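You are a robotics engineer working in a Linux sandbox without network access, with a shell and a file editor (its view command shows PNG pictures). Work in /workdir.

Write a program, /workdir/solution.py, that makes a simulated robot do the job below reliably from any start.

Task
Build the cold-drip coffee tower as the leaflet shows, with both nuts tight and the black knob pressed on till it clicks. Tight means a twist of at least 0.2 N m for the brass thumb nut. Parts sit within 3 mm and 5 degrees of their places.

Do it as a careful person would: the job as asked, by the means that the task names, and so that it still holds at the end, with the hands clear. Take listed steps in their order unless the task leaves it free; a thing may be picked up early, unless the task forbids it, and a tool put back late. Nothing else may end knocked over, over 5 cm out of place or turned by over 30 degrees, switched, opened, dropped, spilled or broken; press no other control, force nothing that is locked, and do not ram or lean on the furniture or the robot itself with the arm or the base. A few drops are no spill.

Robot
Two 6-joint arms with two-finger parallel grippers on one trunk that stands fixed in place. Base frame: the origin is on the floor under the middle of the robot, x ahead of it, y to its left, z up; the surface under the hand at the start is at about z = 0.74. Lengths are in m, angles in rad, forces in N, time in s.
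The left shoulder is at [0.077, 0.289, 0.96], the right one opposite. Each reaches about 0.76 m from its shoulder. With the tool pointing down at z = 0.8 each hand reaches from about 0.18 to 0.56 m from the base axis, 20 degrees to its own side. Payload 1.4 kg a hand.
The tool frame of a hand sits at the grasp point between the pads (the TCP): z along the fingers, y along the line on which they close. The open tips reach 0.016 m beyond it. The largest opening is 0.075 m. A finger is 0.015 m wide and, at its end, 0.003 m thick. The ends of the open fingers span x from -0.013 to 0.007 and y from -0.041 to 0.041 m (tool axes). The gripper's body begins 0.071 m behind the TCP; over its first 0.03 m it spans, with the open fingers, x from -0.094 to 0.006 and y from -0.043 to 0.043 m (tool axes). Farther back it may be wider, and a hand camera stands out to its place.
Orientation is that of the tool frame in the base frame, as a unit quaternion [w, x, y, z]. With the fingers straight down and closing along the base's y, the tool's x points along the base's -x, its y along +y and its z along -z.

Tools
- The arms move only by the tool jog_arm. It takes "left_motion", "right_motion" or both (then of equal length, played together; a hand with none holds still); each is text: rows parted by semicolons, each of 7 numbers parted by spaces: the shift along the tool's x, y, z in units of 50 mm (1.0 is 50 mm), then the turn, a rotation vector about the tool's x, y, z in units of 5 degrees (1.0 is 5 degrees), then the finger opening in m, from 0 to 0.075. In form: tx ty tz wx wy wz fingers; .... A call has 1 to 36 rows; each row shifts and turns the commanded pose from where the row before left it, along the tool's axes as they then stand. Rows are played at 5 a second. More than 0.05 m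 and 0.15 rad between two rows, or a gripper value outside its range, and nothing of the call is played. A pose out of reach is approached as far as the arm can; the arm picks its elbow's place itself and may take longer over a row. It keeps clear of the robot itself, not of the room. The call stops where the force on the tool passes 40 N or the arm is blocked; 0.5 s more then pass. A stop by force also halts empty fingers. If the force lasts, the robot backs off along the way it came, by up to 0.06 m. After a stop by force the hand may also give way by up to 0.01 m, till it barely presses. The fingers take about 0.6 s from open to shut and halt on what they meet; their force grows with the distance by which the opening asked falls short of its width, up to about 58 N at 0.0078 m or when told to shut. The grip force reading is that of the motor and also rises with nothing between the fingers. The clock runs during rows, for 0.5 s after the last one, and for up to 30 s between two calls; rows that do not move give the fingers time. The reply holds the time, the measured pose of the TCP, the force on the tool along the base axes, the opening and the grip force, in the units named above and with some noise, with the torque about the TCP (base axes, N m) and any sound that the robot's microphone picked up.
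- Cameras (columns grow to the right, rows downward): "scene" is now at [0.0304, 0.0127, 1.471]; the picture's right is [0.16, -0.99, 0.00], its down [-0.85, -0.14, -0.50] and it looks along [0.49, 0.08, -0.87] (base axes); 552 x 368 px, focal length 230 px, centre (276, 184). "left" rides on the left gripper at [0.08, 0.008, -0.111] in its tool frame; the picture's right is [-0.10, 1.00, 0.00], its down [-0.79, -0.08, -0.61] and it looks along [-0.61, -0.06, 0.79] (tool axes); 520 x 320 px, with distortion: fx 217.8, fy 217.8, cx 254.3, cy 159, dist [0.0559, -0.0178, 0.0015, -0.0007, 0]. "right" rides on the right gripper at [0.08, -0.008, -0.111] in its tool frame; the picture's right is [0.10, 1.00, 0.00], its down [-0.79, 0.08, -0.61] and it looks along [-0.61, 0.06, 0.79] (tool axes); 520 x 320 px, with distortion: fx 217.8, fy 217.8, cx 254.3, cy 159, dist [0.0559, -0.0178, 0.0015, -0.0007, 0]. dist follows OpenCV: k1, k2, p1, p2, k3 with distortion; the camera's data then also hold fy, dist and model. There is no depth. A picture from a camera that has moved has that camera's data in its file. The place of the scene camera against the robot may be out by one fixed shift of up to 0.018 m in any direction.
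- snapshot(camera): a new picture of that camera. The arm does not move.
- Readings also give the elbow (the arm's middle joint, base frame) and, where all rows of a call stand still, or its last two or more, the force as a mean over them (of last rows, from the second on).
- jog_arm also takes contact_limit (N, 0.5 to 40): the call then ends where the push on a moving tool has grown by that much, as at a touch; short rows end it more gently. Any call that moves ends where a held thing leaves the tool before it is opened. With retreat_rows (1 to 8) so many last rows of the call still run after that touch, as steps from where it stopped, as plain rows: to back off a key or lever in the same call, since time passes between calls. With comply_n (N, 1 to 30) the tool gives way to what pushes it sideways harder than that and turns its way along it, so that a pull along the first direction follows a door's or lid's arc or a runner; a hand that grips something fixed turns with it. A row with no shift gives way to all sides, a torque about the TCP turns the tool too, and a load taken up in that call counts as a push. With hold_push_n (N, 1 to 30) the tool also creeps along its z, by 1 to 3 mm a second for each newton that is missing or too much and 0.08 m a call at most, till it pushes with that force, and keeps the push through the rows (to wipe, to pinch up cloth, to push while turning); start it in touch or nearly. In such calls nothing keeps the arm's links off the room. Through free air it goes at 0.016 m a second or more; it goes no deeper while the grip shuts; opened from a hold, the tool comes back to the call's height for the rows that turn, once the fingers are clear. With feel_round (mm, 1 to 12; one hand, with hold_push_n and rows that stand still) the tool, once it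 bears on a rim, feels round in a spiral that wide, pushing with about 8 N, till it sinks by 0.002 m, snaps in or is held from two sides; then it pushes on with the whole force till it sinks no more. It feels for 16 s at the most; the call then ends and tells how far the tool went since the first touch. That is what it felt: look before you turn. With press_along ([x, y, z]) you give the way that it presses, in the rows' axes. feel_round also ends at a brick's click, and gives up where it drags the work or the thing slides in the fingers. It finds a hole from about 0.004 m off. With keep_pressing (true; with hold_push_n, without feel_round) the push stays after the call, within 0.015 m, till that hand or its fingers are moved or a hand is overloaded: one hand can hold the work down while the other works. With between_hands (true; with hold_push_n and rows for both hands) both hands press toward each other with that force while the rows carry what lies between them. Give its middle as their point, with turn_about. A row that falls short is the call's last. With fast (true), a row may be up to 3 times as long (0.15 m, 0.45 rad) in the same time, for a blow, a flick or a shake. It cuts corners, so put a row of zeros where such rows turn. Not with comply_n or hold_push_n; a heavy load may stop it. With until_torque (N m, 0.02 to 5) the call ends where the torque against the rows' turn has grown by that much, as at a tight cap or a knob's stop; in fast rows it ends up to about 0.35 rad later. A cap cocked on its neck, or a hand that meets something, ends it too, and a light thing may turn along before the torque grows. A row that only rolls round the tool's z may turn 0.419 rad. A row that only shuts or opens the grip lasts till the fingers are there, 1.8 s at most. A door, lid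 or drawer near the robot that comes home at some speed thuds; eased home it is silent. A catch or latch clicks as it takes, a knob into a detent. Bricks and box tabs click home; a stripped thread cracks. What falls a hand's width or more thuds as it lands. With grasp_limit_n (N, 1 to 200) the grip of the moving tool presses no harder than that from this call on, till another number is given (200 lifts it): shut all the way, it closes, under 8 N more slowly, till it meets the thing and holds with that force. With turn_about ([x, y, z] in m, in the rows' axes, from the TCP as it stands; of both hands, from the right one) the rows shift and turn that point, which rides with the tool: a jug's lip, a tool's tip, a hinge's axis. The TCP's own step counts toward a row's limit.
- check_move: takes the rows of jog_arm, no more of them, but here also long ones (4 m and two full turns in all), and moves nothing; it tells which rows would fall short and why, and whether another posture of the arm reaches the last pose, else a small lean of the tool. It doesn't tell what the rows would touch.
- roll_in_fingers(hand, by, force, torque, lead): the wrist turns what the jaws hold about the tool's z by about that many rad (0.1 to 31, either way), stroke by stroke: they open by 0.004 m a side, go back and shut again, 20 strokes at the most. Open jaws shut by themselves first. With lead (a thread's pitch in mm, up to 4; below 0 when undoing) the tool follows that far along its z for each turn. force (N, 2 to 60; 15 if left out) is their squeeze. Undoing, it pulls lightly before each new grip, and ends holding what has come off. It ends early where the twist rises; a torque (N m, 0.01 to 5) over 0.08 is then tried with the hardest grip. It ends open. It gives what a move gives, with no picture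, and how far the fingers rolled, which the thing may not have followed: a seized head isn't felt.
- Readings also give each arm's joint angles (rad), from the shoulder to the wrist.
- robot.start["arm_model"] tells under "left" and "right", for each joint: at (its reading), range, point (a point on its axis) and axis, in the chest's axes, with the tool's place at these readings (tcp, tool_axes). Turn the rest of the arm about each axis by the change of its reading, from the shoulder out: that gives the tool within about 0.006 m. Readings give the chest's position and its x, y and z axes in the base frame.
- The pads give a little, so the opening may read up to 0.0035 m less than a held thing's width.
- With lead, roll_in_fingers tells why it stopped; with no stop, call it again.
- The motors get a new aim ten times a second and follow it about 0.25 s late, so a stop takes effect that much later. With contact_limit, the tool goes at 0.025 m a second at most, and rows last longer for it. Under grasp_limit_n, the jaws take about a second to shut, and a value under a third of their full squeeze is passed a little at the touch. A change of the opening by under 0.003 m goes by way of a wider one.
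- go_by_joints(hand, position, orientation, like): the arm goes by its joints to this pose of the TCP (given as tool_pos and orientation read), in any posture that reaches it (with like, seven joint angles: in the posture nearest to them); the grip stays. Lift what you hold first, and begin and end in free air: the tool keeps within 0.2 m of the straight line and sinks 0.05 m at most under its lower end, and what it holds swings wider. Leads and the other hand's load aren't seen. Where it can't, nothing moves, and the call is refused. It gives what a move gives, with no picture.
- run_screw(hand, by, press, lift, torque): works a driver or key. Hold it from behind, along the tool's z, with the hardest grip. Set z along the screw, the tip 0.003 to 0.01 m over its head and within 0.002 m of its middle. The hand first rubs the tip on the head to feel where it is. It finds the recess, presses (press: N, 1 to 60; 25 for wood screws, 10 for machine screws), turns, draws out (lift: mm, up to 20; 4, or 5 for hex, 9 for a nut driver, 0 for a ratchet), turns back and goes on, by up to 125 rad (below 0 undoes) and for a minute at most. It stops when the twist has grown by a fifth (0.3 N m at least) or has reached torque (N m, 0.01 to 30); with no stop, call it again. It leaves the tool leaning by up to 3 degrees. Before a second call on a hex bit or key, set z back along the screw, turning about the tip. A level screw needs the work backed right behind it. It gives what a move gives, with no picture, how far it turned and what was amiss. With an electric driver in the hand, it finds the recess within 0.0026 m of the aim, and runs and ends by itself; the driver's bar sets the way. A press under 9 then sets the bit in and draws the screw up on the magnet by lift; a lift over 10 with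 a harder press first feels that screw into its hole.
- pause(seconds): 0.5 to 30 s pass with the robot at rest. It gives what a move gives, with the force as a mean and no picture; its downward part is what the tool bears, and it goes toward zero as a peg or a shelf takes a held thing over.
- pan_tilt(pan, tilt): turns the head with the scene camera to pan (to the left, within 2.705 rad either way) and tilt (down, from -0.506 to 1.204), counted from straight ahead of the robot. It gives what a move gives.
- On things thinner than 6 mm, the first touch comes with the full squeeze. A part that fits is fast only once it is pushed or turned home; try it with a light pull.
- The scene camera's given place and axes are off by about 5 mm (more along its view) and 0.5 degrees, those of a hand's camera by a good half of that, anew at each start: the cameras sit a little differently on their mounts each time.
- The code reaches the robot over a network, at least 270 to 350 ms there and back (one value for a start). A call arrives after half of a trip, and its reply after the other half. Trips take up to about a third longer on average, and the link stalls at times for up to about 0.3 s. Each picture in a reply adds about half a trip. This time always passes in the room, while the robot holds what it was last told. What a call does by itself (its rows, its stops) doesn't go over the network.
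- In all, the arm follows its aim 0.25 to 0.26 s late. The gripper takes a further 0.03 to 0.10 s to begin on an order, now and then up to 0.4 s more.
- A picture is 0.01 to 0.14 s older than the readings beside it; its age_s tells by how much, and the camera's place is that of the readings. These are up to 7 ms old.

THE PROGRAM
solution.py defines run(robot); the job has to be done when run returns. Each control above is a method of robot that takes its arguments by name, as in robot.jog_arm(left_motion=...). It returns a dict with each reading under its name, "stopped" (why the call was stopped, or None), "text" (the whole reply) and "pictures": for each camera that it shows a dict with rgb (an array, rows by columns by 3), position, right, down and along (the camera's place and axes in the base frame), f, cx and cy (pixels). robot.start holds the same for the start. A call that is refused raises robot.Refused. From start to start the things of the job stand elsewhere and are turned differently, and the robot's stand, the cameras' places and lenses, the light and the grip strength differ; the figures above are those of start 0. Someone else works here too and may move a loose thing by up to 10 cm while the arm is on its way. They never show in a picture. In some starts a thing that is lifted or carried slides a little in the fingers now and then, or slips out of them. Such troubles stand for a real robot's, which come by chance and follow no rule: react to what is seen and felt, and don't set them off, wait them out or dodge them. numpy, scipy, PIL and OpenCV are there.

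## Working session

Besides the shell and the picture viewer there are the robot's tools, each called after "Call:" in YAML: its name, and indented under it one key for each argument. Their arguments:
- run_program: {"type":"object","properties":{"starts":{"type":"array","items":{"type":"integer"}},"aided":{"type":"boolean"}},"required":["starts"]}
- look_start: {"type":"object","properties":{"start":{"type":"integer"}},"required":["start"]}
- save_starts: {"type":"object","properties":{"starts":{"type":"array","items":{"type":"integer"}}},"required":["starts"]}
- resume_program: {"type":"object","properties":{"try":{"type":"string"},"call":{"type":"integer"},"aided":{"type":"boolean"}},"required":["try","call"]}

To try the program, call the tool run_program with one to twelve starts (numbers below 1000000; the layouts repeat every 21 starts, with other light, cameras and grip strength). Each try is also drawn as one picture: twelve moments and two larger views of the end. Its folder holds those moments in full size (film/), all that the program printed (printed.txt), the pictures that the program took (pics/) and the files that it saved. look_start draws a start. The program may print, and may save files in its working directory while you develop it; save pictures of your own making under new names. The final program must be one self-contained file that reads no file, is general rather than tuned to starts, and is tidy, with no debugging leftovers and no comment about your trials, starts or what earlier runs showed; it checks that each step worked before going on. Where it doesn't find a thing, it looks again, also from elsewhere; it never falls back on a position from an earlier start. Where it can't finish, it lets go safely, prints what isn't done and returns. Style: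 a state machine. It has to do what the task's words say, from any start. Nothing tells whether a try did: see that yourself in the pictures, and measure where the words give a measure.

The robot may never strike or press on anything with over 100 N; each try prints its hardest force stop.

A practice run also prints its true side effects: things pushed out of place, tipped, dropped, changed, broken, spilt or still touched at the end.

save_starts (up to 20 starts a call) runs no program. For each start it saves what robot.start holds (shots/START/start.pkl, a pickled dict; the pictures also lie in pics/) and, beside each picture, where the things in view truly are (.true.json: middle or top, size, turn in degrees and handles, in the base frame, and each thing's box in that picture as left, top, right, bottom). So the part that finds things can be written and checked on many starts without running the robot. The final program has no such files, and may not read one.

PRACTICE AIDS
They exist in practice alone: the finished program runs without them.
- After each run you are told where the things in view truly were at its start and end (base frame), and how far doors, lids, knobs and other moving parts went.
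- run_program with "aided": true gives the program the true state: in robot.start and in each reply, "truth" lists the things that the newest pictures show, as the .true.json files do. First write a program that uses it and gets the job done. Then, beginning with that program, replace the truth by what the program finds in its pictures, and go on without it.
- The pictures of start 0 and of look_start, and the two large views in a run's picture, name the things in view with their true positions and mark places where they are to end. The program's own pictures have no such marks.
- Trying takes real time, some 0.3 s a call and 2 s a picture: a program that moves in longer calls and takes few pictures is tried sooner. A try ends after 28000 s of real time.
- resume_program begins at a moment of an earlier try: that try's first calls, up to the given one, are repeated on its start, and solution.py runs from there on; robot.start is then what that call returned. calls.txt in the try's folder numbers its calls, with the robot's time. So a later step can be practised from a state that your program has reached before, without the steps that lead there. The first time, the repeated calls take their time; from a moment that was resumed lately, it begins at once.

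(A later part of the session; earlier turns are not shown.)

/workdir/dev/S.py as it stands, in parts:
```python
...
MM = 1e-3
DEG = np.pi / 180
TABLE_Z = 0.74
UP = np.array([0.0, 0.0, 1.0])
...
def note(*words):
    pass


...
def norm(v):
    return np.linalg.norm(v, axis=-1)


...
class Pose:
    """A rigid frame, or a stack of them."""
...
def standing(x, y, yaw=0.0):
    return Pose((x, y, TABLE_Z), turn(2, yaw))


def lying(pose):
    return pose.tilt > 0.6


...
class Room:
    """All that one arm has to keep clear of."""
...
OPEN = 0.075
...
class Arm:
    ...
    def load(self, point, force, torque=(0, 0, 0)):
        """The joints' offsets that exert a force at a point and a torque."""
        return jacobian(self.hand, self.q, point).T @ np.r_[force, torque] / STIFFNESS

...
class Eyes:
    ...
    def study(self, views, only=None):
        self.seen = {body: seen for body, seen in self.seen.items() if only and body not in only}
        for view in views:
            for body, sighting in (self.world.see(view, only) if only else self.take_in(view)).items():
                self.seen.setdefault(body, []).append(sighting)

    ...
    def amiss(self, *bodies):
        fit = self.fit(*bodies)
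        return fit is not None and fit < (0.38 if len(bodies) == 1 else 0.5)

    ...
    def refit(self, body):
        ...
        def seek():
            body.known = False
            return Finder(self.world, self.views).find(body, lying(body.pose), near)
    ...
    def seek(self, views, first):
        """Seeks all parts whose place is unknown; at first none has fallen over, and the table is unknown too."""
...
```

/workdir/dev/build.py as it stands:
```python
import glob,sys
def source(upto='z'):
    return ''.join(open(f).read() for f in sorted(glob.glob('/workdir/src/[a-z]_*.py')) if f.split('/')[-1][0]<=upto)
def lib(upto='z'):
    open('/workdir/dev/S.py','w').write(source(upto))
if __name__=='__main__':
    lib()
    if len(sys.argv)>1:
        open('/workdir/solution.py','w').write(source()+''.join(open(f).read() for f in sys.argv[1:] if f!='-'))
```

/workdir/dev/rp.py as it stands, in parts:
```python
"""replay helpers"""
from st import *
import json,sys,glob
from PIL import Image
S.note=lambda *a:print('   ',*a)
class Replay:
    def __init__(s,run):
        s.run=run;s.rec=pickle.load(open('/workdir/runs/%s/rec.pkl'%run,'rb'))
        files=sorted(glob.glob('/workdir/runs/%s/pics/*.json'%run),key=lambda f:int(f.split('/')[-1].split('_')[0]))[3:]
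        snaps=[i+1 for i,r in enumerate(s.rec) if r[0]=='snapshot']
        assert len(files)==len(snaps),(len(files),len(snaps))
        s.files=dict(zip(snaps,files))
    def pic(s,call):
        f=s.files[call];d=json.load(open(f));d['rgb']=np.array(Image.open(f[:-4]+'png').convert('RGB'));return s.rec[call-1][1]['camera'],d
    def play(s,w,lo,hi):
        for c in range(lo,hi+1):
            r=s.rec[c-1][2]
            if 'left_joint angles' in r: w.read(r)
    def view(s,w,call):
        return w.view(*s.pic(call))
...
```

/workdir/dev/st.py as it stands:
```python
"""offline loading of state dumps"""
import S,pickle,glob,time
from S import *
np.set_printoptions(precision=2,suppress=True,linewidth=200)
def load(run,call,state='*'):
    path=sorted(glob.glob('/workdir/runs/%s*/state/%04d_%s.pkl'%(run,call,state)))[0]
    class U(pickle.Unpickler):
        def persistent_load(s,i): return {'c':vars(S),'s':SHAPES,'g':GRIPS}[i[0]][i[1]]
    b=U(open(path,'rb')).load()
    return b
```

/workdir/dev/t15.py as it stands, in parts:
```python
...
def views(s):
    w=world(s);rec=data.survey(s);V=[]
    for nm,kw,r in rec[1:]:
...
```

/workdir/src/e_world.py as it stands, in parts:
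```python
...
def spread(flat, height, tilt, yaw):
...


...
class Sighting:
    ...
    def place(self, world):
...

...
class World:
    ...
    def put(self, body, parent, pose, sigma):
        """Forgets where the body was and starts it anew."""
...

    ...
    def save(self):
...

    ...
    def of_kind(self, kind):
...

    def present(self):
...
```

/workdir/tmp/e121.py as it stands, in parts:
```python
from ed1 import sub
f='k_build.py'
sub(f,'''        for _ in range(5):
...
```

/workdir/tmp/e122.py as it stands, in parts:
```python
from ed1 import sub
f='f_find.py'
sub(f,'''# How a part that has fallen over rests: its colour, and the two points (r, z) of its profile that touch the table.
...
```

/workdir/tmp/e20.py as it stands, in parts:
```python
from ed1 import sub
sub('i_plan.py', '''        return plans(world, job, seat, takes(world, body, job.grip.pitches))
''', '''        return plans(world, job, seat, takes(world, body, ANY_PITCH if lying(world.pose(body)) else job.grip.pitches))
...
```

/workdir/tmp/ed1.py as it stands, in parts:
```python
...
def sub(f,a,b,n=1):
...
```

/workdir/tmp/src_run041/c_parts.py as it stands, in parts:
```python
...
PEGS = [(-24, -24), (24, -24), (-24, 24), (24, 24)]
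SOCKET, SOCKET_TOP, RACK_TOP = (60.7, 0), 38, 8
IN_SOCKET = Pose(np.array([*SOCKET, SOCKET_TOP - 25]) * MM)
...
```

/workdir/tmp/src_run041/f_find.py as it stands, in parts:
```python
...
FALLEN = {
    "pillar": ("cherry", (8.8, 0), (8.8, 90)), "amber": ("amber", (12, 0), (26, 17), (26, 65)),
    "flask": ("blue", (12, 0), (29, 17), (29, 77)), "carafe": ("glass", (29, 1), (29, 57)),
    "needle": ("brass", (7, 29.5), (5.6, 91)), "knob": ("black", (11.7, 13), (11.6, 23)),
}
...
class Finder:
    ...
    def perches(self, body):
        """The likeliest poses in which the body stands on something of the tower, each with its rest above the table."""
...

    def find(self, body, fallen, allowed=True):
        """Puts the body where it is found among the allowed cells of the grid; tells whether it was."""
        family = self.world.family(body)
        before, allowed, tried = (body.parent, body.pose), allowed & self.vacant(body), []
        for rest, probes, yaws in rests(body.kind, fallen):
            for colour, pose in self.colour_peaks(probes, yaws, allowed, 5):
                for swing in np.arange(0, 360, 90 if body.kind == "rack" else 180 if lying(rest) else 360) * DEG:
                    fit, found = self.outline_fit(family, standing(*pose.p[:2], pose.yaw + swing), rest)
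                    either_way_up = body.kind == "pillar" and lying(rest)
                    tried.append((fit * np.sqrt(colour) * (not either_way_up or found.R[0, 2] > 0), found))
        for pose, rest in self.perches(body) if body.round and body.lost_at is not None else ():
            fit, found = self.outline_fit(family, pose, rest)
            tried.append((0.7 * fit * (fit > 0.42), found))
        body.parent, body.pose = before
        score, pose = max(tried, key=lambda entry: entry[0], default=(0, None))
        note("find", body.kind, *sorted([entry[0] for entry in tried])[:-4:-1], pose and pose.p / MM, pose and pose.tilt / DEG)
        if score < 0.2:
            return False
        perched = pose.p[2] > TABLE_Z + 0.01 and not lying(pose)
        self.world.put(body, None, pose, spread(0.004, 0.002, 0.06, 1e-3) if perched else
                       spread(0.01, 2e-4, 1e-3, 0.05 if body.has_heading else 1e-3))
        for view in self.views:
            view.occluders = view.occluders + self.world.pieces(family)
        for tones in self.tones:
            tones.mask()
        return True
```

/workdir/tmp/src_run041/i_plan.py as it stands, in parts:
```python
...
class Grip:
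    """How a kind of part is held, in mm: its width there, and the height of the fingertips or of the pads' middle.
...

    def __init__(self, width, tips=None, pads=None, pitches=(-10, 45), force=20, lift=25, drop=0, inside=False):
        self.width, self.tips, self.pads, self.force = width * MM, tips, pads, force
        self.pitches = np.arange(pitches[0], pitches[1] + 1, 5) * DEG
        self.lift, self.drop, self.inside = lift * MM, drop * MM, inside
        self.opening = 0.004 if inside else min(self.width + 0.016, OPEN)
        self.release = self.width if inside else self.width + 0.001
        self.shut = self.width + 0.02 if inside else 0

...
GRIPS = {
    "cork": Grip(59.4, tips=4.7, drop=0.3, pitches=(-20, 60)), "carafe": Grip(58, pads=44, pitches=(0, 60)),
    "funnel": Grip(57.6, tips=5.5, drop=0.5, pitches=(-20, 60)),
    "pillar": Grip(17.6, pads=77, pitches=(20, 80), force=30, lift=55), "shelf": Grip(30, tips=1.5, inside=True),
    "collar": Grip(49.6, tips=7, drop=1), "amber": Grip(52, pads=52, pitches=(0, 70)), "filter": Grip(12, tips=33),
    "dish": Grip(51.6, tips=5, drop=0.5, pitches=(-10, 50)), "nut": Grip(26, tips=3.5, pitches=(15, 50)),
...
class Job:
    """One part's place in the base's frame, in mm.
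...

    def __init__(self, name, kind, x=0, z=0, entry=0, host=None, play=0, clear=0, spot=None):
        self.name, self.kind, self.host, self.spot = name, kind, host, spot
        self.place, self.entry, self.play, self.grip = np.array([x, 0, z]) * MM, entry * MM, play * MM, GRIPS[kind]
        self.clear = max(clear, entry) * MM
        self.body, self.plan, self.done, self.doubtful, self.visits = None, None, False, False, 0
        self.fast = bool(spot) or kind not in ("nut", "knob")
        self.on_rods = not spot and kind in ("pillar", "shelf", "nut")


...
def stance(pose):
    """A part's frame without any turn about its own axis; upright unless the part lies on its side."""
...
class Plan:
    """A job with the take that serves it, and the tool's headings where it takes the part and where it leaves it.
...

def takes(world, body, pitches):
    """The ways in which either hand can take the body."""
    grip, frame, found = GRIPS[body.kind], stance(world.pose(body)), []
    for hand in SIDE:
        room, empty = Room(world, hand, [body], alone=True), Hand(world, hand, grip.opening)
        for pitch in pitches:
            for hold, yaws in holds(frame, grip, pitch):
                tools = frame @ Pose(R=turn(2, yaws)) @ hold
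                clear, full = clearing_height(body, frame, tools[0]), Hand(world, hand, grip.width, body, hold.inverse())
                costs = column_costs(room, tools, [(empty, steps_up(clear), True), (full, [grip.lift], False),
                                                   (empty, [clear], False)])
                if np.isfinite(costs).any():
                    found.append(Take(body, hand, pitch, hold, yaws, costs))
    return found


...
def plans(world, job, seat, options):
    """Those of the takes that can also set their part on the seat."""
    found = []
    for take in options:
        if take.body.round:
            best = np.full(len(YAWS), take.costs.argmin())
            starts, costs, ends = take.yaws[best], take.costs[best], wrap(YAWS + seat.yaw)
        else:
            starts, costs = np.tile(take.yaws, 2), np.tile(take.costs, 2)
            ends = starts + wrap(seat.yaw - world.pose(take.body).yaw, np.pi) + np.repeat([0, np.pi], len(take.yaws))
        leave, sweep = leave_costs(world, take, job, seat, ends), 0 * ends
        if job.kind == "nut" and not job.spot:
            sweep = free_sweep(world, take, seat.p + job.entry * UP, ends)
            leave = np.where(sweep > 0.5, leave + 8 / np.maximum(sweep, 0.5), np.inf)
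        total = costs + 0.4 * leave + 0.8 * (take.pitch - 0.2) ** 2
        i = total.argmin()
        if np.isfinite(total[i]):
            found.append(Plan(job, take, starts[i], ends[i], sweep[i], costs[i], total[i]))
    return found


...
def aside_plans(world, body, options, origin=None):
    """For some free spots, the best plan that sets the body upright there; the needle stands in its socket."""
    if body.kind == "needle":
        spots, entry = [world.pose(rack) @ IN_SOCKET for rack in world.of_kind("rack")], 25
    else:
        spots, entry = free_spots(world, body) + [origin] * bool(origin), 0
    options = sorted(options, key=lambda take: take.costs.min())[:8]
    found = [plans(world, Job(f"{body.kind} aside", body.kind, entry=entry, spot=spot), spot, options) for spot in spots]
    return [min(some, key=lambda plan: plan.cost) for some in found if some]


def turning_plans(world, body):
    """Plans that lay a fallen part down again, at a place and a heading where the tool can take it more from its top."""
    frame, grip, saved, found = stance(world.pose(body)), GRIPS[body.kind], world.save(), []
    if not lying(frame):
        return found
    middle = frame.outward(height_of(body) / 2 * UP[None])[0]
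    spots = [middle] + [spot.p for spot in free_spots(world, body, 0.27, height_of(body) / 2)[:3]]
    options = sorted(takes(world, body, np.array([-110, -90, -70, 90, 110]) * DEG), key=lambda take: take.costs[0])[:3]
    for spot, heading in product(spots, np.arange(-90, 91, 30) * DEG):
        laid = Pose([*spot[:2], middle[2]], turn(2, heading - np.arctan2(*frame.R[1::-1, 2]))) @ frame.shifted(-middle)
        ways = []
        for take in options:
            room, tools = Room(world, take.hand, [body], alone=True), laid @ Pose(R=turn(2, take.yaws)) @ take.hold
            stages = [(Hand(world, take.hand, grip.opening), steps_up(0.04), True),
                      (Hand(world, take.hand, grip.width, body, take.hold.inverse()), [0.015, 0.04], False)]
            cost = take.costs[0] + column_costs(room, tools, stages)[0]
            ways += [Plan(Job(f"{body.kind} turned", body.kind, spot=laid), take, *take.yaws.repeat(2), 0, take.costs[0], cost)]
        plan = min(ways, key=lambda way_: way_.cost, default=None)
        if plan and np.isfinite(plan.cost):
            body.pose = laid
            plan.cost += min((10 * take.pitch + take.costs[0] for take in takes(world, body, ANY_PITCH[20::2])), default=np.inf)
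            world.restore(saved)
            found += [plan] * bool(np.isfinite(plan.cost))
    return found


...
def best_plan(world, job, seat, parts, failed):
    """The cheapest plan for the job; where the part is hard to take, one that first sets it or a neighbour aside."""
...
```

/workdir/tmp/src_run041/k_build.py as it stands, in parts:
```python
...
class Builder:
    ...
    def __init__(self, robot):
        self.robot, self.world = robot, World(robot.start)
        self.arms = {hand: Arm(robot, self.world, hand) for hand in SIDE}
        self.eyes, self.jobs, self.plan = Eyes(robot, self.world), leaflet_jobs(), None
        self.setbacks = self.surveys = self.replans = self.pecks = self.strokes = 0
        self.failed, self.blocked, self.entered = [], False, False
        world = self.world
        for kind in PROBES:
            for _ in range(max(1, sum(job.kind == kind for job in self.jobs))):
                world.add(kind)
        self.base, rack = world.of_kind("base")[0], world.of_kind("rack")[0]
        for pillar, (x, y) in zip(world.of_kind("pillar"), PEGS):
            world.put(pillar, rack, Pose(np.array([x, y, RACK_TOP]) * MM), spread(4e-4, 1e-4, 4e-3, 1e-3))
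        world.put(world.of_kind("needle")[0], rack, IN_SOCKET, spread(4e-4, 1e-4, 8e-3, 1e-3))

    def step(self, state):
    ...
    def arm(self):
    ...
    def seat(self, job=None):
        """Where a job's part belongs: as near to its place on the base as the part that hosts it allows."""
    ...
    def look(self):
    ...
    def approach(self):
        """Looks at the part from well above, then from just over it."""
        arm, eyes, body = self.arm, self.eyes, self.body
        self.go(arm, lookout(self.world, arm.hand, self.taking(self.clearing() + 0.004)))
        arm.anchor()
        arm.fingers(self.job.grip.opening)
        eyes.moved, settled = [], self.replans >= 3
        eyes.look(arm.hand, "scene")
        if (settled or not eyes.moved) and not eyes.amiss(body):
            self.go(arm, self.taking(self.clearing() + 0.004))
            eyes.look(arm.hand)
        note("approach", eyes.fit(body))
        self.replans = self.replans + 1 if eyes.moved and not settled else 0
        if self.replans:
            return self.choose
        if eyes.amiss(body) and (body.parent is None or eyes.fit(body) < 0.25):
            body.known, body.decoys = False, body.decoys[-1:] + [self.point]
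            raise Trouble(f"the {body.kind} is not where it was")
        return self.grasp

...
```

```bash
cd /workdir; cat runs/041_start57/printed.txt; grep -n "SETBACK" -B14 -A8 runs/041_start57/log.txt | cut -c1-190; grep "FINAL\|STRAYED\|END\|MOVED" runs/041_start5[67]/log.txt | cut -c1-420; grep -n "CHECK amber" -B22 runs/041_start57/log.txt | cut -c1-150 | tail -30;  grep -n "CHECK filter" -B14 runs/041_start57/log.txt | cut -c1-150
```

```text
cork mat: seated at 113 s, 1.1 mm and 0.9 degrees from its place
carafe: seated at 199 s, 1.8 mm and 0.3 degrees from its place
funnel lid: seated at 292 s, 1.5 mm and 0.5 degrees from its place
lower pillar 1: seated at 379 s, 0.2 mm and 0.2 degrees from its place
lower pillar 2: seated at 474 s, 0.5 mm and 0.6 degrees from its place
lower shelf: seated at 578 s, 1.1 mm and 1.4 degrees from its place
lower collar: seated at 649 s, 1.4 mm and 0.5 degrees from its place
amber cylinder: seated at 724 s, 0.9 mm and 1.2 degrees from its place
filter disc: seated at 802 s, 1.8 mm and 0.4 degrees from its place
drip dish: seated at 866 s, 1.7 mm and 0.4 degrees from its place
amber cylinder: seated at 910 s, 1.7 mm and 0.4 degrees from its place
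upper pillar 1: seated at 983 s, 0.4 mm and 0.3 degrees from its place
upper pillar 2: seated at 1065 s, 0.2 mm and 0.1 degrees from its place
amber cylinder: seated at 1110 s, 1.6 mm and 0.3 degrees from its place
upper shelf: seated at 1294 s, 0.6 mm and 0.1 degrees from its place
nut 1: tightened with 0.34 N m
nut 1: seated at 1687 s, 0.5 mm and 0.3 degrees from its place
Setback in state tighten: the fingers missed the nut
nut 2: tightened with 0.33 N m
nut 2: seated at 2116 s, 0.3 mm and 0.5 degrees from its place
upper collar: seated at 2184 s, 0.9 mm and 0.3 degrees from its place
water flask: seated at 2267 s, 0.9 mm and 0.2 degrees from its place
needle: seated at 2359 s, 2.6 mm and 0.7 degrees from its place
wooden lid: seated at 2421 s, 1.5 mm and 0.6 degrees from its place
knob: clicked
knob: seated at 2488 s, 1.3 mm and 0.8 degrees from its place
The tower is built, both nuts are tight and the knob is pressed home.
468-784 1907 LOOK 9 0.72 [-0.5 -0.4  3.9] [455.2 128.7] 88.49
469-785 1916 stroke True 5.00 -71.61 23.80
470-788 1932 stroke True 8.00 -71.71 23.90
471-791 1949 stroke True 7.00 -71.85 23.50
472-795 1956 LOOK 12 0.71 [-0.5 -0.3  2.5] [455.2 128.8] 88.46
473-796 1966 stroke True 3.00 -71.86 23.70
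474-799 1982 stroke True 9.00 -71.77 23.60
475-803 2003 stroke True 5.00 -71.67 23.60
476-807 2010 LOOK 15 0.70 [-0.4 -0.3  1.1] [455.2 128.9] 88.54
477-809 2025 stroke True 18.00 -70.75 24.40
478-814 2033 LOOK 16 0.74 [-0.4 -0.2  0.7] [455.1 128.7] 88.72
479-816 2038 TW 0 32.05 [3. 3. 2.] [ 2.8 -1.1  0.4] [ -0.7  -1.6   2.3  -3.5  -3.7 -10.4] [ -0.3  -1.   -0.4  -1.8  -8.8 -25.1] 48.40
480-817 2039 TW 0 30.31 [2. 5. 2.] [ 2.4 -0.7  0.7] [ -0.7  -1.5   2.2  -3.4  -3.8 -10.4] [ -1.6  -0.8   0.4  -0.4 -12.2 -29.9] 48.40
481-818 2041 TW 0 28.64 [1. 0. 3.] [ 2.8 -1.2  0.2] [ -0.8  -1.5   2.1  -3.2  -3.9 -10.4] [  0.1  -4.1   1.2  -4.1  -8.  -29. ] 48.40
482:819 2042 SETBACK tighten the fingers missed the nut 
483-826 2052 revisit 0.82 [ 0.5 -0.2  0.1] 2.19
484-832 2063 LOOK 0 0.74 [0.2 0.  0.1] [455.4 128.8] 88.46
485-834 2076 stroke True 15.00 -70.91 24.30
486-839 2084 LOOK 1 0.70 [0.1 0.1 0. ] [455.4 128.5] 88.56
487-841 2089 TW 0 32.06 [2. 6. 1.] [ 2.6 -0.8  1.5] [ -0.7  -1.6   2.3  -3.5  -3.7 -10.4] [ -1.8  -2.2   2.4  -5.5  -7.1 -21. ] 48.30
488-842 2091 TW 0 30.68 [-2.  2.  4.] [ 2.7 -1.1  1.9] [ -0.7  -1.5   2.2  -3.4  -3.8 -10.4] [ -1.6  -4.7   9.4 -10.7 -13.7 -23. ] 48.30
489-843 2092 TW 0 29.51 [2. 3. 2.] [ 1.7 -1.4 -0.6] [ -0.8  -1.5   2.2  -3.2  -3.8 -10.4] [  0.8  -1.1   2.6  -2.8  -7.3 -19.1] 48.30
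490-845 2095 TW 0.10 28.49 [ 3.  5. 23.] [ 2.6 -1.3  2.5] [ -0.8  -1.4   2.1  -3.1  -3.9 -10.3] [  0.4  -6.5   9.4 -10.6  -6.1 -19. ] 23.00
runs/041_start56/log.txt:253 555 MOVED rack [-1.  2.  0.] 0.74
runs/041_start56/log.txt:507 1105 MOVED rack [-4.7  2.2  0. ] 0.58
runs/041_start56/log.txt:924 2248 FINAL ('carafe', array([0.2, 0.5])) ('funnel lid', array([ 0.2, -0.8])) ('amber cylinder', array([-0.8,  0. ])) ('filter disc', array([-0.6, -0.1])) ('drip dish', array([-0.5,  0.5])) ('water flask', array([0.7, 0.3])) ('needle', array([1.5, 1.1])) ('wooden lid', array([0.7, 0.2])) ('knob', array([1.1, 0.1]))
runs/041_start56/log.txt:924 2248 END real 2875 cpu 168
runs/041_start57/log.txt:226 498 MOVED rack [-3.4  0.  -0. ] 0.63
runs/041_start57/log.txt:397 866 STRAYED amber cylinder [  0.5   1.8 110. ]
runs/041_start57/log.txt:433 957 MOVED rack [ 3.2 -0.4 -0. ] 0.68
runs/041_start57/log.txt:488 1065 STRAYED amber cylinder [  0.2   1.9 110.3]
runs/041_start57/log.txt:493 1084 MOVED rack [-6.8  1.3 -0. ] 0.60
runs/041_start57/log.txt:729 1711 MOVED flask [-2.4 -1.6 -0. ] 0.54
runs/041_start57/log.txt:1023 2472 MOVED rack [-1.7  2.   0. ] 0.63
runs/041_start57/log.txt:1038 2499 FINAL ('carafe', array([-0.1,  2.2])) ('funnel lid', array([ 1.1, -0.3])) ('amber cylinder', array([-0.6,  1.6])) ('filter disc', array([-1.4,  0.8])) ('drip dish', array([-0.4,  1.4])) ('water flask', array([0.6, 0.4])) ('needle', array([ 0.8, -0.7])) ('wooden lid', array([1.4, 0.2])) ('knob', array([ 1.3, -0.1]))
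runs/041_start57/log.txt:1038 2499 END real 3376 cpu 169
259-410 898 centre [-2.3  0.8 -0.1]
260-411 901 centre [-1.  -0.2  0.6]
261-412 903 centre [-0.8 -0.1  0.3]
262-413 904 centre [-0.4 -0.3  0.2]
263-414 906 release 68.00 67.70
264:417 910 CHECK amber cylinder 0.77 [ 0.5  1.6 -0.3] 0.43 0.72
--
303-478 1048 press [ -0.7  -0.2 -12.9] [ 3.3 -0.6  1.5]
304-479 1050 stage [ 0.6 -0.1  2.8] 91.00 [ 1.8 -1.5  0.7]
305-480 1052 stage [ 0.8 -0.3  1.6] 66.00 [0.6 0.2 0.7]
306-481 1054 stage [1.4 0.9 1. ] 41.00 [ 0.3 -0.2  1.7]
307-482 1056 stage [ 1.2 -1.5  3.4] 16.00 [-0.3  0.5  1.4]
308-483 1058 lower [0.8 0.7 4.5] [-1.   0.2  0.5]
309-484 1060 lower2 [ 0.2  0.4 -0.9] [ 1.1 -0.5  1.3]
310-485 1061 release 33.60 34.00
311-488 1065 CHECK upper pillar 2 0.76 [ 0.1  0.1 -0.2] 0.11 0.65
312-488 1065 STRAYED amber cylinder [  0.2   1.9 110.3]
313-493 1084 amiss rack 0.36
314-493 1084 MOVED rack [-6.8  1.3 -0. ] 0.60
315-493 1084 revisit 0.65 [-1.6  0.4 -0.1] 0.54
316-496 1093 grasp miss [-2.4 -0.6 -2.7]
317-497 1094 grasp miss [ 0.5 -0.3  1.4]
318-498 1096 grasp miss [ 0.2 -0.8  1.2]
319-499 1098 grasp miss [ 0.2 -0.3  1. ]
320-500 1100 width 51.60 17.7
321-502 1100 centre [-2.1  0.3 -0.1]
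322-503 1103 centre [-0.3 -0.7  0.5]
323-504 1105 centre [-0.2 -0.6  0.5]
324-505 1106 release 68.00 67.70
325:508 1110 CHECK amber cylinder 0.75 [ 0.2  1.6 -0.1] 0.30 0.75
222-347 773 carry 0.56 [-2.6 -0.4 60.3] [30.   0.2 39.6] 0.71
223-347 773 suit 2.07 1 -1.10
224-350 777 align 0.61 [ 1.4  1.3 53.3] 0.29 [ 0.  18.   0.   0.8 -8.4  0. ] [0.3 0.2 0.2]
225-351 780 align 0.61 [ 1.2 -0.3 53.1] 0.18 [ 0.  17.6  0.   2.4 -1.4  0. ] [0.3 0.3 0.3]
226-352 782 enter [ 0.4  0.9 -4.1] [-1.1  0.7  0.2]
227-353 784 press [ -3.8   1.5 -14.1] [2.5 0.  0. ]
228-354 786 lower [0.9 0.3 0.2] [-0.8  1.3  1.2]
229-355 788 lower2 [-0.2 -0.5  0.2] [0.4 0.  1.3]
230-357 788 centre [ 1.6 -0.2  0.4]
231-358 792 centre [1.3 0.3 0.7]
232-359 793 centre [0.  1.1 0.8]
233-360 795 centre [0.5 1.  1. ]
234-361 797 centre [0.5 0.7 1. ]
235-363 800 release 28.00 27.90
236:366 802 CHECK filter disc 0.67 [-1.3 -0.9 -0.9] 0.43 0.66
```

```bash
cd /workdir; cat src/h_arm.py; cat src/c_parts.py | sed -n 1,100p
```

```text
# ---------------------------------------------------------------- driving an arm

STIFFNESS = np.array([80.0, 80, 80, 10, 10, 10])
LEAD = np.array([0, 0, 0, 0.7, 0.7, 0.7])
OPEN = 0.075


class Friction:
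    """Learns for each joint the middle and the half width of the band in which its aim does not move it."""

    def __init__(self, hand):
        self.hand, self.x = hand, np.c_[[0, -2, -3, -1, 0, 0], [8, 18, 16, 15, 13.5, 13.5]] * 1e-3
        self.P = np.tile(np.diag([0.004, 0.002]) ** 2, (6, 1, 1))

    def drag(self, q):
        """The band of the shoulder and of the elbow widens with the weight that they bear."""
        return np.array([1, 0.33, 0.42, 1, 1, 1]) + np.array([0, 0.12, 0.115, 0, 0, 0]) * abs(gravity_torque(self.hand, q))

    def aim(self, q, sense=0):
        return q + self.x[:, 0] + sense * self.drag(q) * self.x[:, 1]

    def forget(self, middle):
        self.P[:, 0, 0] += np.square(middle)
        self.P[:, 1, 1] += np.square(middle / 5)

    def learn(self, q, sense, short):
        """Takes in how far the joints stopped short after going in this sense."""
        H = np.c_[abs(sense), sense * self.drag(q)]
        PH = np.einsum("nij,nj->ni", self.P, H)
        gain = PH / ((H * PH).sum(1, keepdims=True) + 0.0027 ** 2)
        self.x += gain * np.clip(short, -0.02, 0.02)[:, None]
        self.P -= gain[:, :, None] * PH[:, None, :]


class Arm:
    """Takes one arm through true poses of its tool, aiming each joint ahead by what its friction holds back."""

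    def __init__(self, robot, world, hand):
        self.robot, self.world, self.hand = robot, world, hand
        self.command, self.friction = self.q, Friction(hand)
        self.opening, self.reply, self.heard = OPEN, robot.start, ""

    @property
    def q(self):
        return self.world.arms[self.hand].q

    @property
    def tool(self):
        return self.world.tool(self.hand)

    @property
    def width(self):
        return self.world.arms[self.hand].opening

    @property
    def held(self):
        return next((body for body in self.world.present() if body.parent == self.hand), None)

    @property
    def gripping(self):
        """Whether something halts the fingers short of the opening asked."""
        return abs(self.width - self.opening) > 0.0035

    @property
    def clicked(self):
        return "snap" in self.heard or "click" in self.heard

    def reading(self, name):
        return np.array(self.reply[f"{self.hand}_{name}"])

    def shape(self, opening=None):
        return Hand(self.world, self.hand, self.width if opening is None else opening, self.held)

    def play(self, aims, opening=None, **options):
        """Sends joint aims as rows, after first setting a new opening with the joints at ease.

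        Tells whether they ran to their end, which only a torque or a touch asked for may prevent.
        """
        rows, openings = [], [self.opening] * len(aims)
        if opening is not None:
            aims, openings = [self.friction.aim(self.q)] * 2 + aims, [self.opening] + [opening] * (len(aims) + 1)
        for aim_, opening in zip(aims, openings):
            before, after = forward(self.hand, self.command), forward(self.hand, aim_)
            count = int(max(norm(after.p - before.p) / 0.048, norm(rotvec(before.R.T @ after.R)) / 0.145)) + 1
            for pose in blend(before, after, np.arange(1, count + 1) / count):
                step = before.inverse() @ pose
                rows.append(" ".join(f"{x:.6f}" for x in (*step.p / 0.05, *rotvec(step.R) / (5 * DEG), opening)))
                before = pose
            self.command = aim_
        self.opening = openings[-1]
        for first in range(0, len(rows), 36):
            self.reply = self.robot.jog_arm(**{self.hand + "_motion": ";".join(rows[first:first + 36])}, **options)
            self.world.read(self.reply)
            self.heard += "".join(self.reply["text"].partition("heard:")[1:])
            if self.reply["stopped"]:
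                self.command = self.q
                if "left the tool" in self.reply["stopped"]:
                    raise Slipped(f"the {self.hand} hand has lost its hold")
                if "until_torque" in options or "contact_limit" in options:
                    return False
                raise Blocked(f"the {self.hand} arm {self.reply['stopped']}")
            if "out of reach" in self.reply["text"]:
                self.anchor()
                raise Trouble(f"the {self.hand} arm fell short")
            if self.held and self.opening == GRIPS[self.held.kind].shut and not self.gripping:
                raise Trouble(f"the {self.held.kind} has left the fingers")
        return True

    def anchor(self):
        """Sets the commanded pose outright, since rows only add to it."""
        self.command = self.q
        tool = forward(self.hand, self.q)
        try:
            self.reply = self.robot.go_by_joints(
                hand=self.hand, position=tool.p.tolist(), like=np.insert(self.q, 2, 0).tolist(),
                orientation=np.roll(Rotation.from_matrix(tool.R).as_quat(), 1).tolist())
        except self.robot.Refused:
            return
        self.world.read(self.reply)

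    def aims(self, path):
        """Aims that draw the joints along a path of readings, and the sense in which each joint went last."""
        path = np.asarray(path)
        path = path + LEAD * np.diff(path, axis=0, append=path[-1:])
        at, sense, out = self.q, np.zeros(6), []
        for q in path:
            moves = (abs(q - at) > 0.0012) | ((q - at) * sense > 0)
            sense, at = np.where(moves, np.sign(q - at), sense), np.where(moves, q, at)
            out.append(self.friction.aim(at, sense))
        return out, sense, at

    def drive(self, path, opening=None, leeway=0.018):
        """Follows joint readings through free air, one a row, and leaves the joints at ease."""
        self.friction.forget(0.0006 + 0.008 * min(norm(path[-1] - self.q), 0.8))
        aims, sense, end = self.aims(path)
        self.play(aims + [aims[-1]] * 2 + [self.friction.aim(end)], opening)
        note("DRIVE", self.hand, self.held and self.held.kind, *sense.astype(int), *(aims[-1] - self.q) / MM, *(end - self.q) / MM, *self.q)
        if way(forward(self.hand, end), forward(self.hand, self.q)) > leeway:
            raise Blocked(f"the {self.hand} arm is held back")
        self.friction.learn(self.q, sense, end - self.q)

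    def press(self, path, point, force, rest=3, **options):
        """Follows joint readings while a force at a point builds up."""
        aims, load = self.aims(path)[0], self.load(point, force)
        return self.play([aim_ + load * min((i + 1) / 3, 1) for i, aim_ in enumerate(aims + aims[-1:] * rest)], **options)

    def load(self, point, force, torque=(0, 0, 0)):
        """The joints' offsets that exert a force at a point and a torque."""
        return jacobian(self.hand, self.q, point).T @ np.r_[force, torque] / STIFFNESS

    def readings(self, poses):
        path = self.world.readings_for(self.hand, poses)
        if joint_room(path).min() < -0.1:
            raise Trouble(f"the {self.hand} arm cannot reach that far")
        return path

    def line(self, *poses, pace=0.006):
        """Joint readings along straight ways through the poses, pace metres apart."""
        corners = [self.tool, *poses]
        return self.readings(join([blend(a, b, np.linspace(0, 1, int(way(a, b) / pace) + 2)[1:])
                                   for a, b in zip(corners, corners[1:])]))

    def glide(self, *poses, pace=0.006):
        self.drive(self.line(*poses, pace=pace))

    def trim(self, point, shift, swing=None):
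        """Steps of the shoulder and the wrist alone that shift a point, and perhaps swing the tool about the vertical."""
        joints, rows = ([1, 3, 4], [0, 1, 2]) if swing is None else ([1, 3, 4, 5], [0, 1, 2, 5])
        J, steps = jacobian(self.hand, self.q, point)[np.ix_(rows, joints)], np.zeros(6)
        steps[joints] = np.linalg.solve(J.T @ J + 1e-4 * np.eye(len(joints)), J.T @ np.r_[shift, swing or 0][:len(rows)])
        return steps

    def visit(self, goal):
        """Goes to the pose if there is ample room at it and a route to it; tells whether it did."""
        return Room(self.world, self.hand).gap(stack([goal]), self.shape())[0] > 0.015 and bool(self.travel(goal))

    def travel(self, goal, short_of=0.0):
        """Goes to the pose by a clear route, slowing down at corners and where it is narrow.

        It halts where the clearance falls below short_of for good, and gives the poses that are left;
        None if there is no route.
        """
        room, hand = Room(self.world, self.hand), self.shape()
        corners = room.route(self.tool, goal, hand)
        if corners is None:
            return None
        rows = []
        for a, b in zip(corners, corners[1:]):
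            shares = np.linspace(0, 1, int(way(a, b) / 0.005) + 2)
            gap = room.gap(blend(a, b, shares), hand)
            gap = np.min([np.roll(np.pad(gap, 3, "edge"), shift)[3:-3] for shift in range(-3, 4)], 0)
            pace = np.minimum(np.clip(1.1 * gap, 0.006, 0.03), 0.008 + 0.6 * way(a, b) * np.minimum(shares, 1 - shares))
            time = np.r_[0, np.cumsum(np.diff(shares) * way(a, b) / pace[1:])]
            rows.append(blend(a, b, np.interp(np.linspace(0, time[-1], int(time[-1]) + 2)[1:], time, shares)))
        rows = join(rows)
        last = max(np.nonzero(room.gap(rows, hand) >= short_of)[0], default=0) if short_of else len(rows.p) - 1
        self.drive(self.readings(rows[:last + 1]))
        return rows[last:]

    def narrow(self):
        """Has the fingers close a little during the next move."""
        self.opening = min(self.opening, self.width) - 0.0008

    def fingers(self, opening, force=None):
        """Sets the opening with the joints at ease."""
        options = {} if force is None else {"grasp_limit_n": force}
        self.play([], opening, **options)
        for _ in range(2):
            if force is None and abs(self.width - opening) > 0.0006:
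                self.play([self.command] * 2)
        if force is None and self.width < opening - 0.0015:
            self.narrow()


# ---------------------------------------------------------------- the parts and the robot's own body

ROD_X, ROD_TOP, THREAD_END = 60, 234, 217
PEGS = [(-24, -24), (24, -24), (-24, 24), (24, 24)]
SOCKET, SOCKET_TOP, RACK_TOP = (60.7, 0), 38, 8
IN_SOCKET = Pose(np.array([*SOCKET, SOCKET_TOP - 25]) * MM)


def rod(x):
    """The polished shaft, whose highlights pass for edges, and the dull thread."""
    return [Turned([(0, 18, -1), (4, 18, 0), (4, THREAD_END, 0), (0, THREAD_END, -1)], (x, 0), trust=0.2),
            Turned([(0, THREAD_END, -1), (4, THREAD_END, 1), (4, 232, 0), (2.5, ROD_TOP, 0), (0, ROD_TOP, -1)], (x, 0),
                   trust=2)]


SHAPES = {
    "base": [slab(158.5, 92.5, 7, 17.7, fitted="top"), slab(160, 92.5, 7, 16, fitted="foot"),
             slab(163, 95, 1.5, 5, fitted="foot"), Turned([(34.5, 18, 1), (34.5, 23, 1), (31, 23, 1), (31, 18, 1)]),
             *rod(-ROD_X), *rod(ROD_X)],
    "cork": [Turned([(0, 0, -1), (29.8, 0, 0), (29.8, 9.2, 1), (0, 10, -1)])],
    "carafe": [Turned([(0, 0, -1), (29, 1, 1), (29, 57.5, 1), (26.5, 57.5, 0), (26.5, 4, -1), (0, 4, -1)])],
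    "funnel": [Turned([(8, 0, -1), (24, 0, -1), (24, 6, -1), (28.7, 6, 1), (29, 14.5, 1), (25, 15, -1), (7.7, 3.3, 1),
                       (8, 0, -1)])],
    "pillar": [Turned([(4.6, 0, -1), (8.8, 0, 1), (8.8, 89.5, 1), (4.6, 89.8, 1), (4.6, 0, -1)])],
    "shelf": [slab(152, 58.4, 0, 9.8, holes=[(0, 19.2), (-ROD_X, 4.5), (ROD_X, 4.5)]), bore(19.2, 0, 9.8),
              bore(4.5, 0, 9.8, (-ROD_X, 0)), bore(4.5, 0, 9.8, (ROD_X, 0))],
    "collar": [Turned([(16, 0, -1), (18.5, 0, -1), (18.5, 7.8, -1), (24.8, 7.8, 1), (24.8, 15.7, 1), (16.6, 16, 1),
                       (16, 0, -1)])],
    "amber": [Turned([(0, 0, -1), (12, 0, 1), (12, 16, -1), (26, 17.5, 1), (26, 65.5, 1), (23.7, 65.5, 0),
                      (23.7, 20, -1), (0, 20, -1)])],
    "filter": [Turned([(0, 0, -1), (21.4, 0, 0), (21.4, 5, 1), (3, 5, -1), (3, 31, -1), (5.8, 31, 0), (6, 42.5, 1),
                       (0, 43, -1)])],
    "dish": [Turned([(8, 0, -1), (21, 0, -1), (21, 5.3, -1), (25.7, 5.3, 1), (26, 13.5, 1), (22, 14, -1), (8.7, 2.7, 1),
                     (8, 0, -1)])],
    "flask": [Turned([(0, 0, -1), (12, 0, 1), (12, 16, -1), (29, 17, 1), (29, 77.5, 1), (26.8, 77.5, 0),
                      (26.8, 20, -1), (0, 20, -1)])],
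    "lid": [Turned([(6, 0, -1), (24, 0, -1), (24, 5.2, -1), (29, 5.2, 0), (29, 11.8, 1), (6.2, 12.1, 1), (6, 0, -1)])],
    "nut": [Turned([(4, 0, -1), (8.2, 0, 1), (8.2, 3.3, -1), (12.8, 3.3, 1), (12.9, 12.3, 1), (3.9, 12.5, 1), (4, 0, -1)])],
    "knob": [Turned([(0, 0, -1), (8.4, 0, 1), (9.5, 6.3, 0), (11.7, 13.2, 0), (11.6, 22.8, 0), (8.6, 26.8, 0),
                     (4, 27.8, 0), (0, 28, -1)])],
    "needle": [Turned([(0, 0, -1), (2.5, 0, -1), (2.5, 25, -1), (7, 25, 0), (7, 29.5, 1), (3, 29.5, 0), (3, 79.5, 0),
                       (5.6, 79.5, 0), (5.6, 91, 1), (3.2, 91, 0), (3.2, 103, 0), (1.8, 105, 0), (0, 105, -1)])],
    "rack": [slab(114.5, 84.5, 1, 7.5, (16.2, 0)),
             Turned([(0, RACK_TOP, -1), (8.5, RACK_TOP, 0), (8.5, SOCKET_TOP, 0), (0, SOCKET_TOP, -1)], SOCKET)],
    "leaflet": [Block([(x, y, z) for x in (-210.5, 210.5) for y, z in ((3, 0), (0, 4), (148, 260), (152, 0))],
                      [(1, 5), (1, 2), (5, 6), (2, 6)])],
}


def finger_section(z, far, near, thickness):
    return [(x, y, z) for x in (far, near) for y in (0, thickness)]


def mirrored(corners, side):
    return np.array(corners, float) * [1, side, 1]


FINGER_SECTIONS = [finger_section(16, -4, 7.5, 3), finger_section(0, -18, 8, 4.5), finger_section(-16, -28, 8.3, 7.5),
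                   finger_section(-40, -48, 8.4, 18.5), finger_section(-51, -86, 8.5, 24.5),
                   finger_section(-67, -88, 8.5, 25.5)]
SLIDERS = {"slider": [(x, y, z) for x in (-2, 10) for y in (-35, 23) for z in (-66, -76)],
           "plain": [(x, y, z) for x in (-98, -86) for y in (-35, 23) for z in (-66, -76)]}
FINGER_WIRES = {
    "plain": [(-39.2, 0, -32.7), (-18.2, 0, -1.4), (-13.2, 0, 4.6), (-6.7, 0, 12.1), (8.5, 21.7, -53.3),
              (8.4, 7.3, -18.8), (8.1, 5.0, -9.6), (8.0, 2.5, 5.5), (7.1, 22.0, -64.7), (-4.4, 19.1, -66.7)],
    "slider": [(-33.7, 0, -27.6), (-17.8, 0, 0.4), (-14.0, 0, 4.9), (-7.5, 0, 12.4), (8.3, 22.5, -53.9),
               (8.4, 7.7, -19.0), (8.1, 5.5, -9.8), (8.0, 2.8, 5.2), (6.6, 23.0, -55.5), (6.0, 23.5, -67.4),
               (9.7, -28.9, -66.4), (9.9, -12.9, -66.6), (8.3, -34.7, -75.3), (5.1, -35.0, -71.1)],
}
PALM = Block([(x, y, z) for x in (-94, 7) for y in (-43, 43) for z in (-71, -101)])
MOTOR = Limb(np.array([-0.044, 0, -0.11]), np.array([-0.044, 0, -0.18]), 0.033)
PLATE = Block([(x, y, z) for x in (-110, 155) for y in (-425, 425) for z in (780, 850)])
TRUNK = [PLATE, Limb(np.array([-0.01, 0, 0.85]), np.array([-0.01, 0, 1.4]), 0.04),
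         *[Limb(shoulder(hand) - 0.1 * UP, shoulder(hand), 0.055) for hand in SIDE]]


def finger_pieces(side, kind):
    blocks = [a + b for a, b in zip(FINGER_SECTIONS, FINGER_SECTIONS[1:])] + [SLIDERS[kind]]
    return [Block(mirrored(corners, side)) for corners in blocks] + [Wires(mirrored(FINGER_WIRES[kind], side))]


def hand_pieces(hand):
    lens = np.array([0.08, 0.008 * SIDE[hand], -0.111])
    back = lens + [0.007, 0, -0.009]
    return [PALM, MOTOR, Limb(back - [0, 0.001, 0], back + [0, 0.001, 0], 0.021),
            Limb(back, np.array([0, 0, -0.12]), 0.01)]


def arm_limbs(hand, q):
    """Capsules (a, b, radius) around the upper arm, the forearm and the wrist with its motors."""
    _, points, axes = chain(hand, q)
    base, elbow, wrist, neck = (points[..., i, :] for i in (1, 2, 3, 4))
    across, outward = axes[..., 3, :], SIDE[hand] * axes[..., 4, :]
    knee = elbow + 0.05 * np.cross(unit(wrist - elbow), across)
    motor = neck + 0.062 * outward
    return [(base, elbow, 0.055), (elbow, knee, 0.055), (knee, wrist + 0.1 * (knee - wrist), 0.046),
            (wrist - 0.02 * across, wrist + 0.02 * across, 0.036), (wrist, neck, 0.036),
            (motor, motor + 0.3 * (wrist - neck), 0.042), (wrist, motor, 0.036)]
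```

```bash
cd /workdir; python3 - <<'E'
import pickle
r=pickle.load(open('runs/041_start57/rec.pkl','rb'))
for i in (817,818,819,820,843):
    n,kw,x=r[i];print(i+1,n,{k:(v if k[-6:]!='motion' else v.count(';')+1) for k,v in kw.items() if n=='jog_arm'},x['time'],x.get('left_opening'),x.get('left_grasp_force'),x.get('right_opening'),x.get('right_grasp_force'))
E
cat > tmp/e43.py <<'E'
from ed1 import sub
sub('c_parts.py','''IN_SOCKET = Pose(np.array([*SOCKET, SOCKET_TOP - 25]) * MM)
''','''ON_RACK = {"pillar": [Pose(np.array([x, y, RACK_TOP]) * MM) for x, y in PEGS],
           "needle": [Pose(np.array([*SOCKET, SOCKET_TOP - 25]) * MM)]}
''')
sub('k_build.py','''        for pillar, (x, y) in zip(world.of_kind("pillar"), PEGS):
            world.put(pillar, rack, Pose(np.array([x, y, RACK_TOP]) * MM), spread(4e-4, 1e-4, 4e-3, 1e-3))
        world.put(world.of_kind("needle")[0], rack, IN_SOCKET, spread(4e-4, 1e-4, 8e-3, 1e-3))
''','''        for kind, poses in ON_RACK.items():
            for body, pose in zip(world.of_kind(kind), poses):
                world.put(body, rack, pose, spread(6e-4, 1e-4, 6e-3, 1e-3))
''')
sub('i_plan.py','''[world.pose(rack) @ IN_SOCKET for rack in world.of_kind("rack")], 25''','''[world.pose(world.of_kind("rack")[0]) @ ON_RACK["needle"][0]], 25''')
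sub('k_build.py','''            eyes.look(arm.hand)
        note("approach"''','''            eyes.look(arm.hand)
            if body.parent is not None and eyes.amiss(body):
                eyes.refit(body)
        note("approach"''')
sub('k_build.py','''        if (settled or not eyes.moved) and not eyes.amiss(body):''','''        if (settled or not eyes.moved) and (body.parent is not None or not eyes.amiss(body)):''')
sub('f_find.py','''    def find(self, body, fallen''','''    def pegs(self, body):
        """The same for the free places on the rack that are made for this kind of body."""
        world = self.world
        places = [(world.pose(rack) @ pose).p for rack in world.present() if rack.kind == "rack"
                  for pose in ON_RACK.get(body.kind, [])]
        return [(standing(*place[:2]), Pose((place[2] - TABLE_Z) * UP)) for place in places
                if all(norm(world.pose(other).p - place) > 0.02 for other in world.present() if other.kind == body.kind)]

    def find(self, body, fallen''')
sub('f_find.py','''in self.perches(body) if body.round and body.lost_at is not None else ():''','''in self.pegs(body) + (self.perches(body) if body.round and body.lost_at is not None else []):''')
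sub('f_find.py','''        if score < 0.2:''','''        if score < 0.2 or score < 0.28 and lying(pose):''')
sub('i_plan.py','''drop=0, inside=False):
''','''drop=0, inside=False, spare=16):
''')
sub('i_plan.py','min(self.width + 0.016, OPEN)','min(self.width + spare * MM, OPEN)')
sub('i_plan.py','''clear=0, spot=None):''','''clear=0, spot=None, grip=None):''')
sub('i_plan.py','''        self.place, self.entry, self.play, self.grip = np.array([x, 0, z]) * MM, entry * MM, play * MM, GRIPS[kind]
        self.clear = max(clear, entry) * MM
''','''        self.place, self.entry, self.play = np.array([x, 0, z]) * MM, entry * MM, play * MM
        self.clear, self.grip = max(clear, entry) * MM, grip or GRIPS[kind]
''')
sub('i_plan.py','''def takes(world, body, pitches):
    """The ways in which either hand can take the body."""
    grip, frame, found = GRIPS[body.kind], ''','''def takes(world, body, pitches, grip=None):
    """The ways in which either hand can take the body."""
    grip, frame, found = grip or GRIPS[body.kind], ''')
sub('i_plan.py','''def turning_plans(world, body):''','''def grips_along(kind):
    """The usual grip, and for a fallen cylinder narrow ones at its middle and near either end."""
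    usual, ((radius, low), (_, high)) = GRIPS[kind], FALLEN[kind][-2:]
    return [usual] + [Grip(2 * radius, pads=z, force=usual.force, spare=10) for z in np.linspace(low, high, 7)[1::2]
                      if abs(2 * radius * MM - usual.width) < MM]


def turning_plans(world, body):''')
sub('i_plan.py','''    frame, grip, saved, found = stance(world.pose(body)), GRIPS[body.kind], world.save(), []''','''    frame, saved, found = stance(world.pose(body)), world.save(), []''')
sub('i_plan.py','''    options = sorted(takes(world, body, np.array([-110, -90, -70, 90, 110]) * DEG), key=lambda take: take.costs[0])[:3]
''','''    options = [(take, grip) for grip in grips_along(body.kind)
               for take in takes(world, body, np.array([-110, -90, -70, 70, 90, 110]) * DEG, grip)]
    options = sorted(options, key=lambda option: option[0].costs[0])[:4]
''')
sub('i_plan.py','''        for take in options:
            room, tools = Room(world, take.hand, [body], alone=True), laid''','''        for take, grip in options:
            room, tools = Room(world, take.hand, [body], alone=True), laid''')
sub('i_plan.py','''            ways += [Plan(Job(f"{body.kind} turned", body.kind, spot=laid), take, *take.yaws.repeat(2), 0, take.costs[0], cost)]''','''            job = Job(f"{body.kind} turned", body.kind, spot=laid, grip=grip)
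            ways.append(Plan(job, take, *take.yaws.repeat(2), 0, take.costs[0], cost))''')
E
cd tmp; python3 e43.py; cd ../dev; python3 build.py; grep -n "IN_SOCKET" *.py ../src/*; cat > l62.py <<'E'
from rp import *
b=load('041_start62',500,'choose');w=b.world
p=[x for x in w.present() if x.kind=='pillar' and not x.built][0]
for g in grips_along('pillar'): print(g.pads,[(k.hand,round(k.pitch/DEG),round(k.costs[0],1)) for k in takes(w,p,np.array([-110, -90, -70, 70, 90, 110]) * DEG,g)])
job=next(j for j in b.jobs if not j.done)
t=time.time();pl=best_plan(w,job,b.seat(job),[p],[]);print(time.time()-t,pl and (pl.job.name,pl.hand,pl.pitch/DEG,pl.job.grip.pads,pl.cost,pl.job.spot.p,pl.job.spot.R[:,2]))
if pl:
    p.pose=pl.job.spot;pl=best_plan(w,job,b.seat(job),[p],[]);print(pl and (pl.job.name,pl.hand,pl.pitch/DEG,pl.cost))
# the pillar on the rack
R=Replay('041_start62');b=load('041_start62',482,'survey');w=b.world;last=482;views=[]
for c in [c for c in R.files if 482<c<=500]:
    R.play(w,last+1,c);last=c;views.append(R.view(w,c));b.eyes.study(views[-1:])
t=time.time();b.eyes.seek(views,False);print(time.time()-t)
E
python3 l62.py
```

```text
818 jog_arm {'left_motion': 2} 2040.6 0.0484 0.0 0.0751 0.1
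819 jog_arm {'left_motion': 2, 'grasp_limit_n': 45} 2042.3 0.0067 50.0 0.0751 0.1
820 go_by_joints {} 2043.3 0.0067 49.7 0.0751 0.0
821 go_by_joints {} 2044.5 0.0067 49.9 0.0751 0.1
844 jog_arm {'left_motion': 2, 'grasp_limit_n': 45} 2093.4 0.023 49.7 0.0751 0.1
77 []
15.0 [('right', -70, np.float64(4.6)), ('right', 90, np.float64(2.6)), ('right', 110, np.float64(8.4))]
45.0 [('right', -90, np.float64(4.3)), ('right', -70, np.float64(4.3))]
75.0 [('right', -110, np.float64(19.4)), ('right', -90, np.float64(10.5)), ('right', -70, np.float64(8.1))]
5.07082200050354 ('pillar turned', 'right', np.float64(90.0), np.float64(15.0), np.float64(15.262711295427263), array([ 0.27, -0.09,  0.75]), array([ 0.,  1., -0.]))
('upper pillar 1', 'right', np.float64(70.0), np.float64(1.6219188491246421))
    find pillar 0.45133546784711076 0.1486324680504561 0.14102938957434677 [ 483.37 -133.67  747.92] 0.0
1.140477180480957
```

```bash
cd /workdir/dev; (OMP_NUM_THREADS=1 python3 mock.py 4 > ../tmp/mock.txt 2>&1 &); ls ../runs/041_start62/state | sed -n '20,45p' | tr '\n' ' '; cat > l62.py <<'E'
from rp import *
for c in (155,231):
    b=load('041_start62',c,'choose');w=b.world
    p=[x for x in w.present() if x.kind=='pillar' and lying(w.pose(x)) and x.pose.p[0]>0.35][0]
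    job=next(j for j in b.jobs if not j.done)
    t=time.time();pl=best_plan(w,job,b.seat(job),[p],[]);print(c,time.time()-t,pl and (pl.job.name,pl.hand,pl.pitch/DEG,pl.job.grip.pads,pl.cost,pl.job.spot.p,pl.job.spot.R[:,2]))
E
OMP_NUM_THREADS=1 python3 l62.py
```

```text
0086_choose.pkl 0087_approach.pkl 0094_grasp.pkl 0098_carry.pkl 0103_align.pkl 0109_enter.pkl 0111_centre.pkl 0115_release.pkl 0119_check.pkl 0121_choose.pkl 0122_approach.pkl 0129_grasp.pkl 0134_carry.pkl 0135_recover.pkl 0137_choose.pkl 0137_survey.pkl 0155_choose.pkl 0156_approach.pkl 0165_grasp.pkl 0173_carry.pkl 0177_align.pkl 0188_enter.pkl 0190_slide.pkl 0198_lower.pkl 0200_centre.pkl 0200_release.pkl 155 4.74708366394043 ('pillar turned', 'left', np.float64(110.0), np.float64(15.0), np.float64(12.847577214660495), array([0.27, 0.09, 0.75]), array([ 0., -1.,  0.]))
231 5.123869180679321 ('pillar turned', 'left', np.float64(110.0), np.float64(15.0), np.float64(12.991594359869868), array([0.27, 0.09, 0.75]), array([ 0., -1., -0.]))
```

```bash
cd /workdir/dev; cat > x.py <<'E'
RESUME=('041_start62',155,'choose')
_bp=best_plan
def best_plan(world,job,seat,parts,failed):
    return _bp(world,job,seat,[p for p in parts if p.parent is None] or parts,failed)
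UNTIL=lambda b,s: any(j.done for j in b.jobs if j.name=='lower pillar 1') or b.world.time>800
E
python3 build.py harness.py x.py
```

```text
(no output)
```

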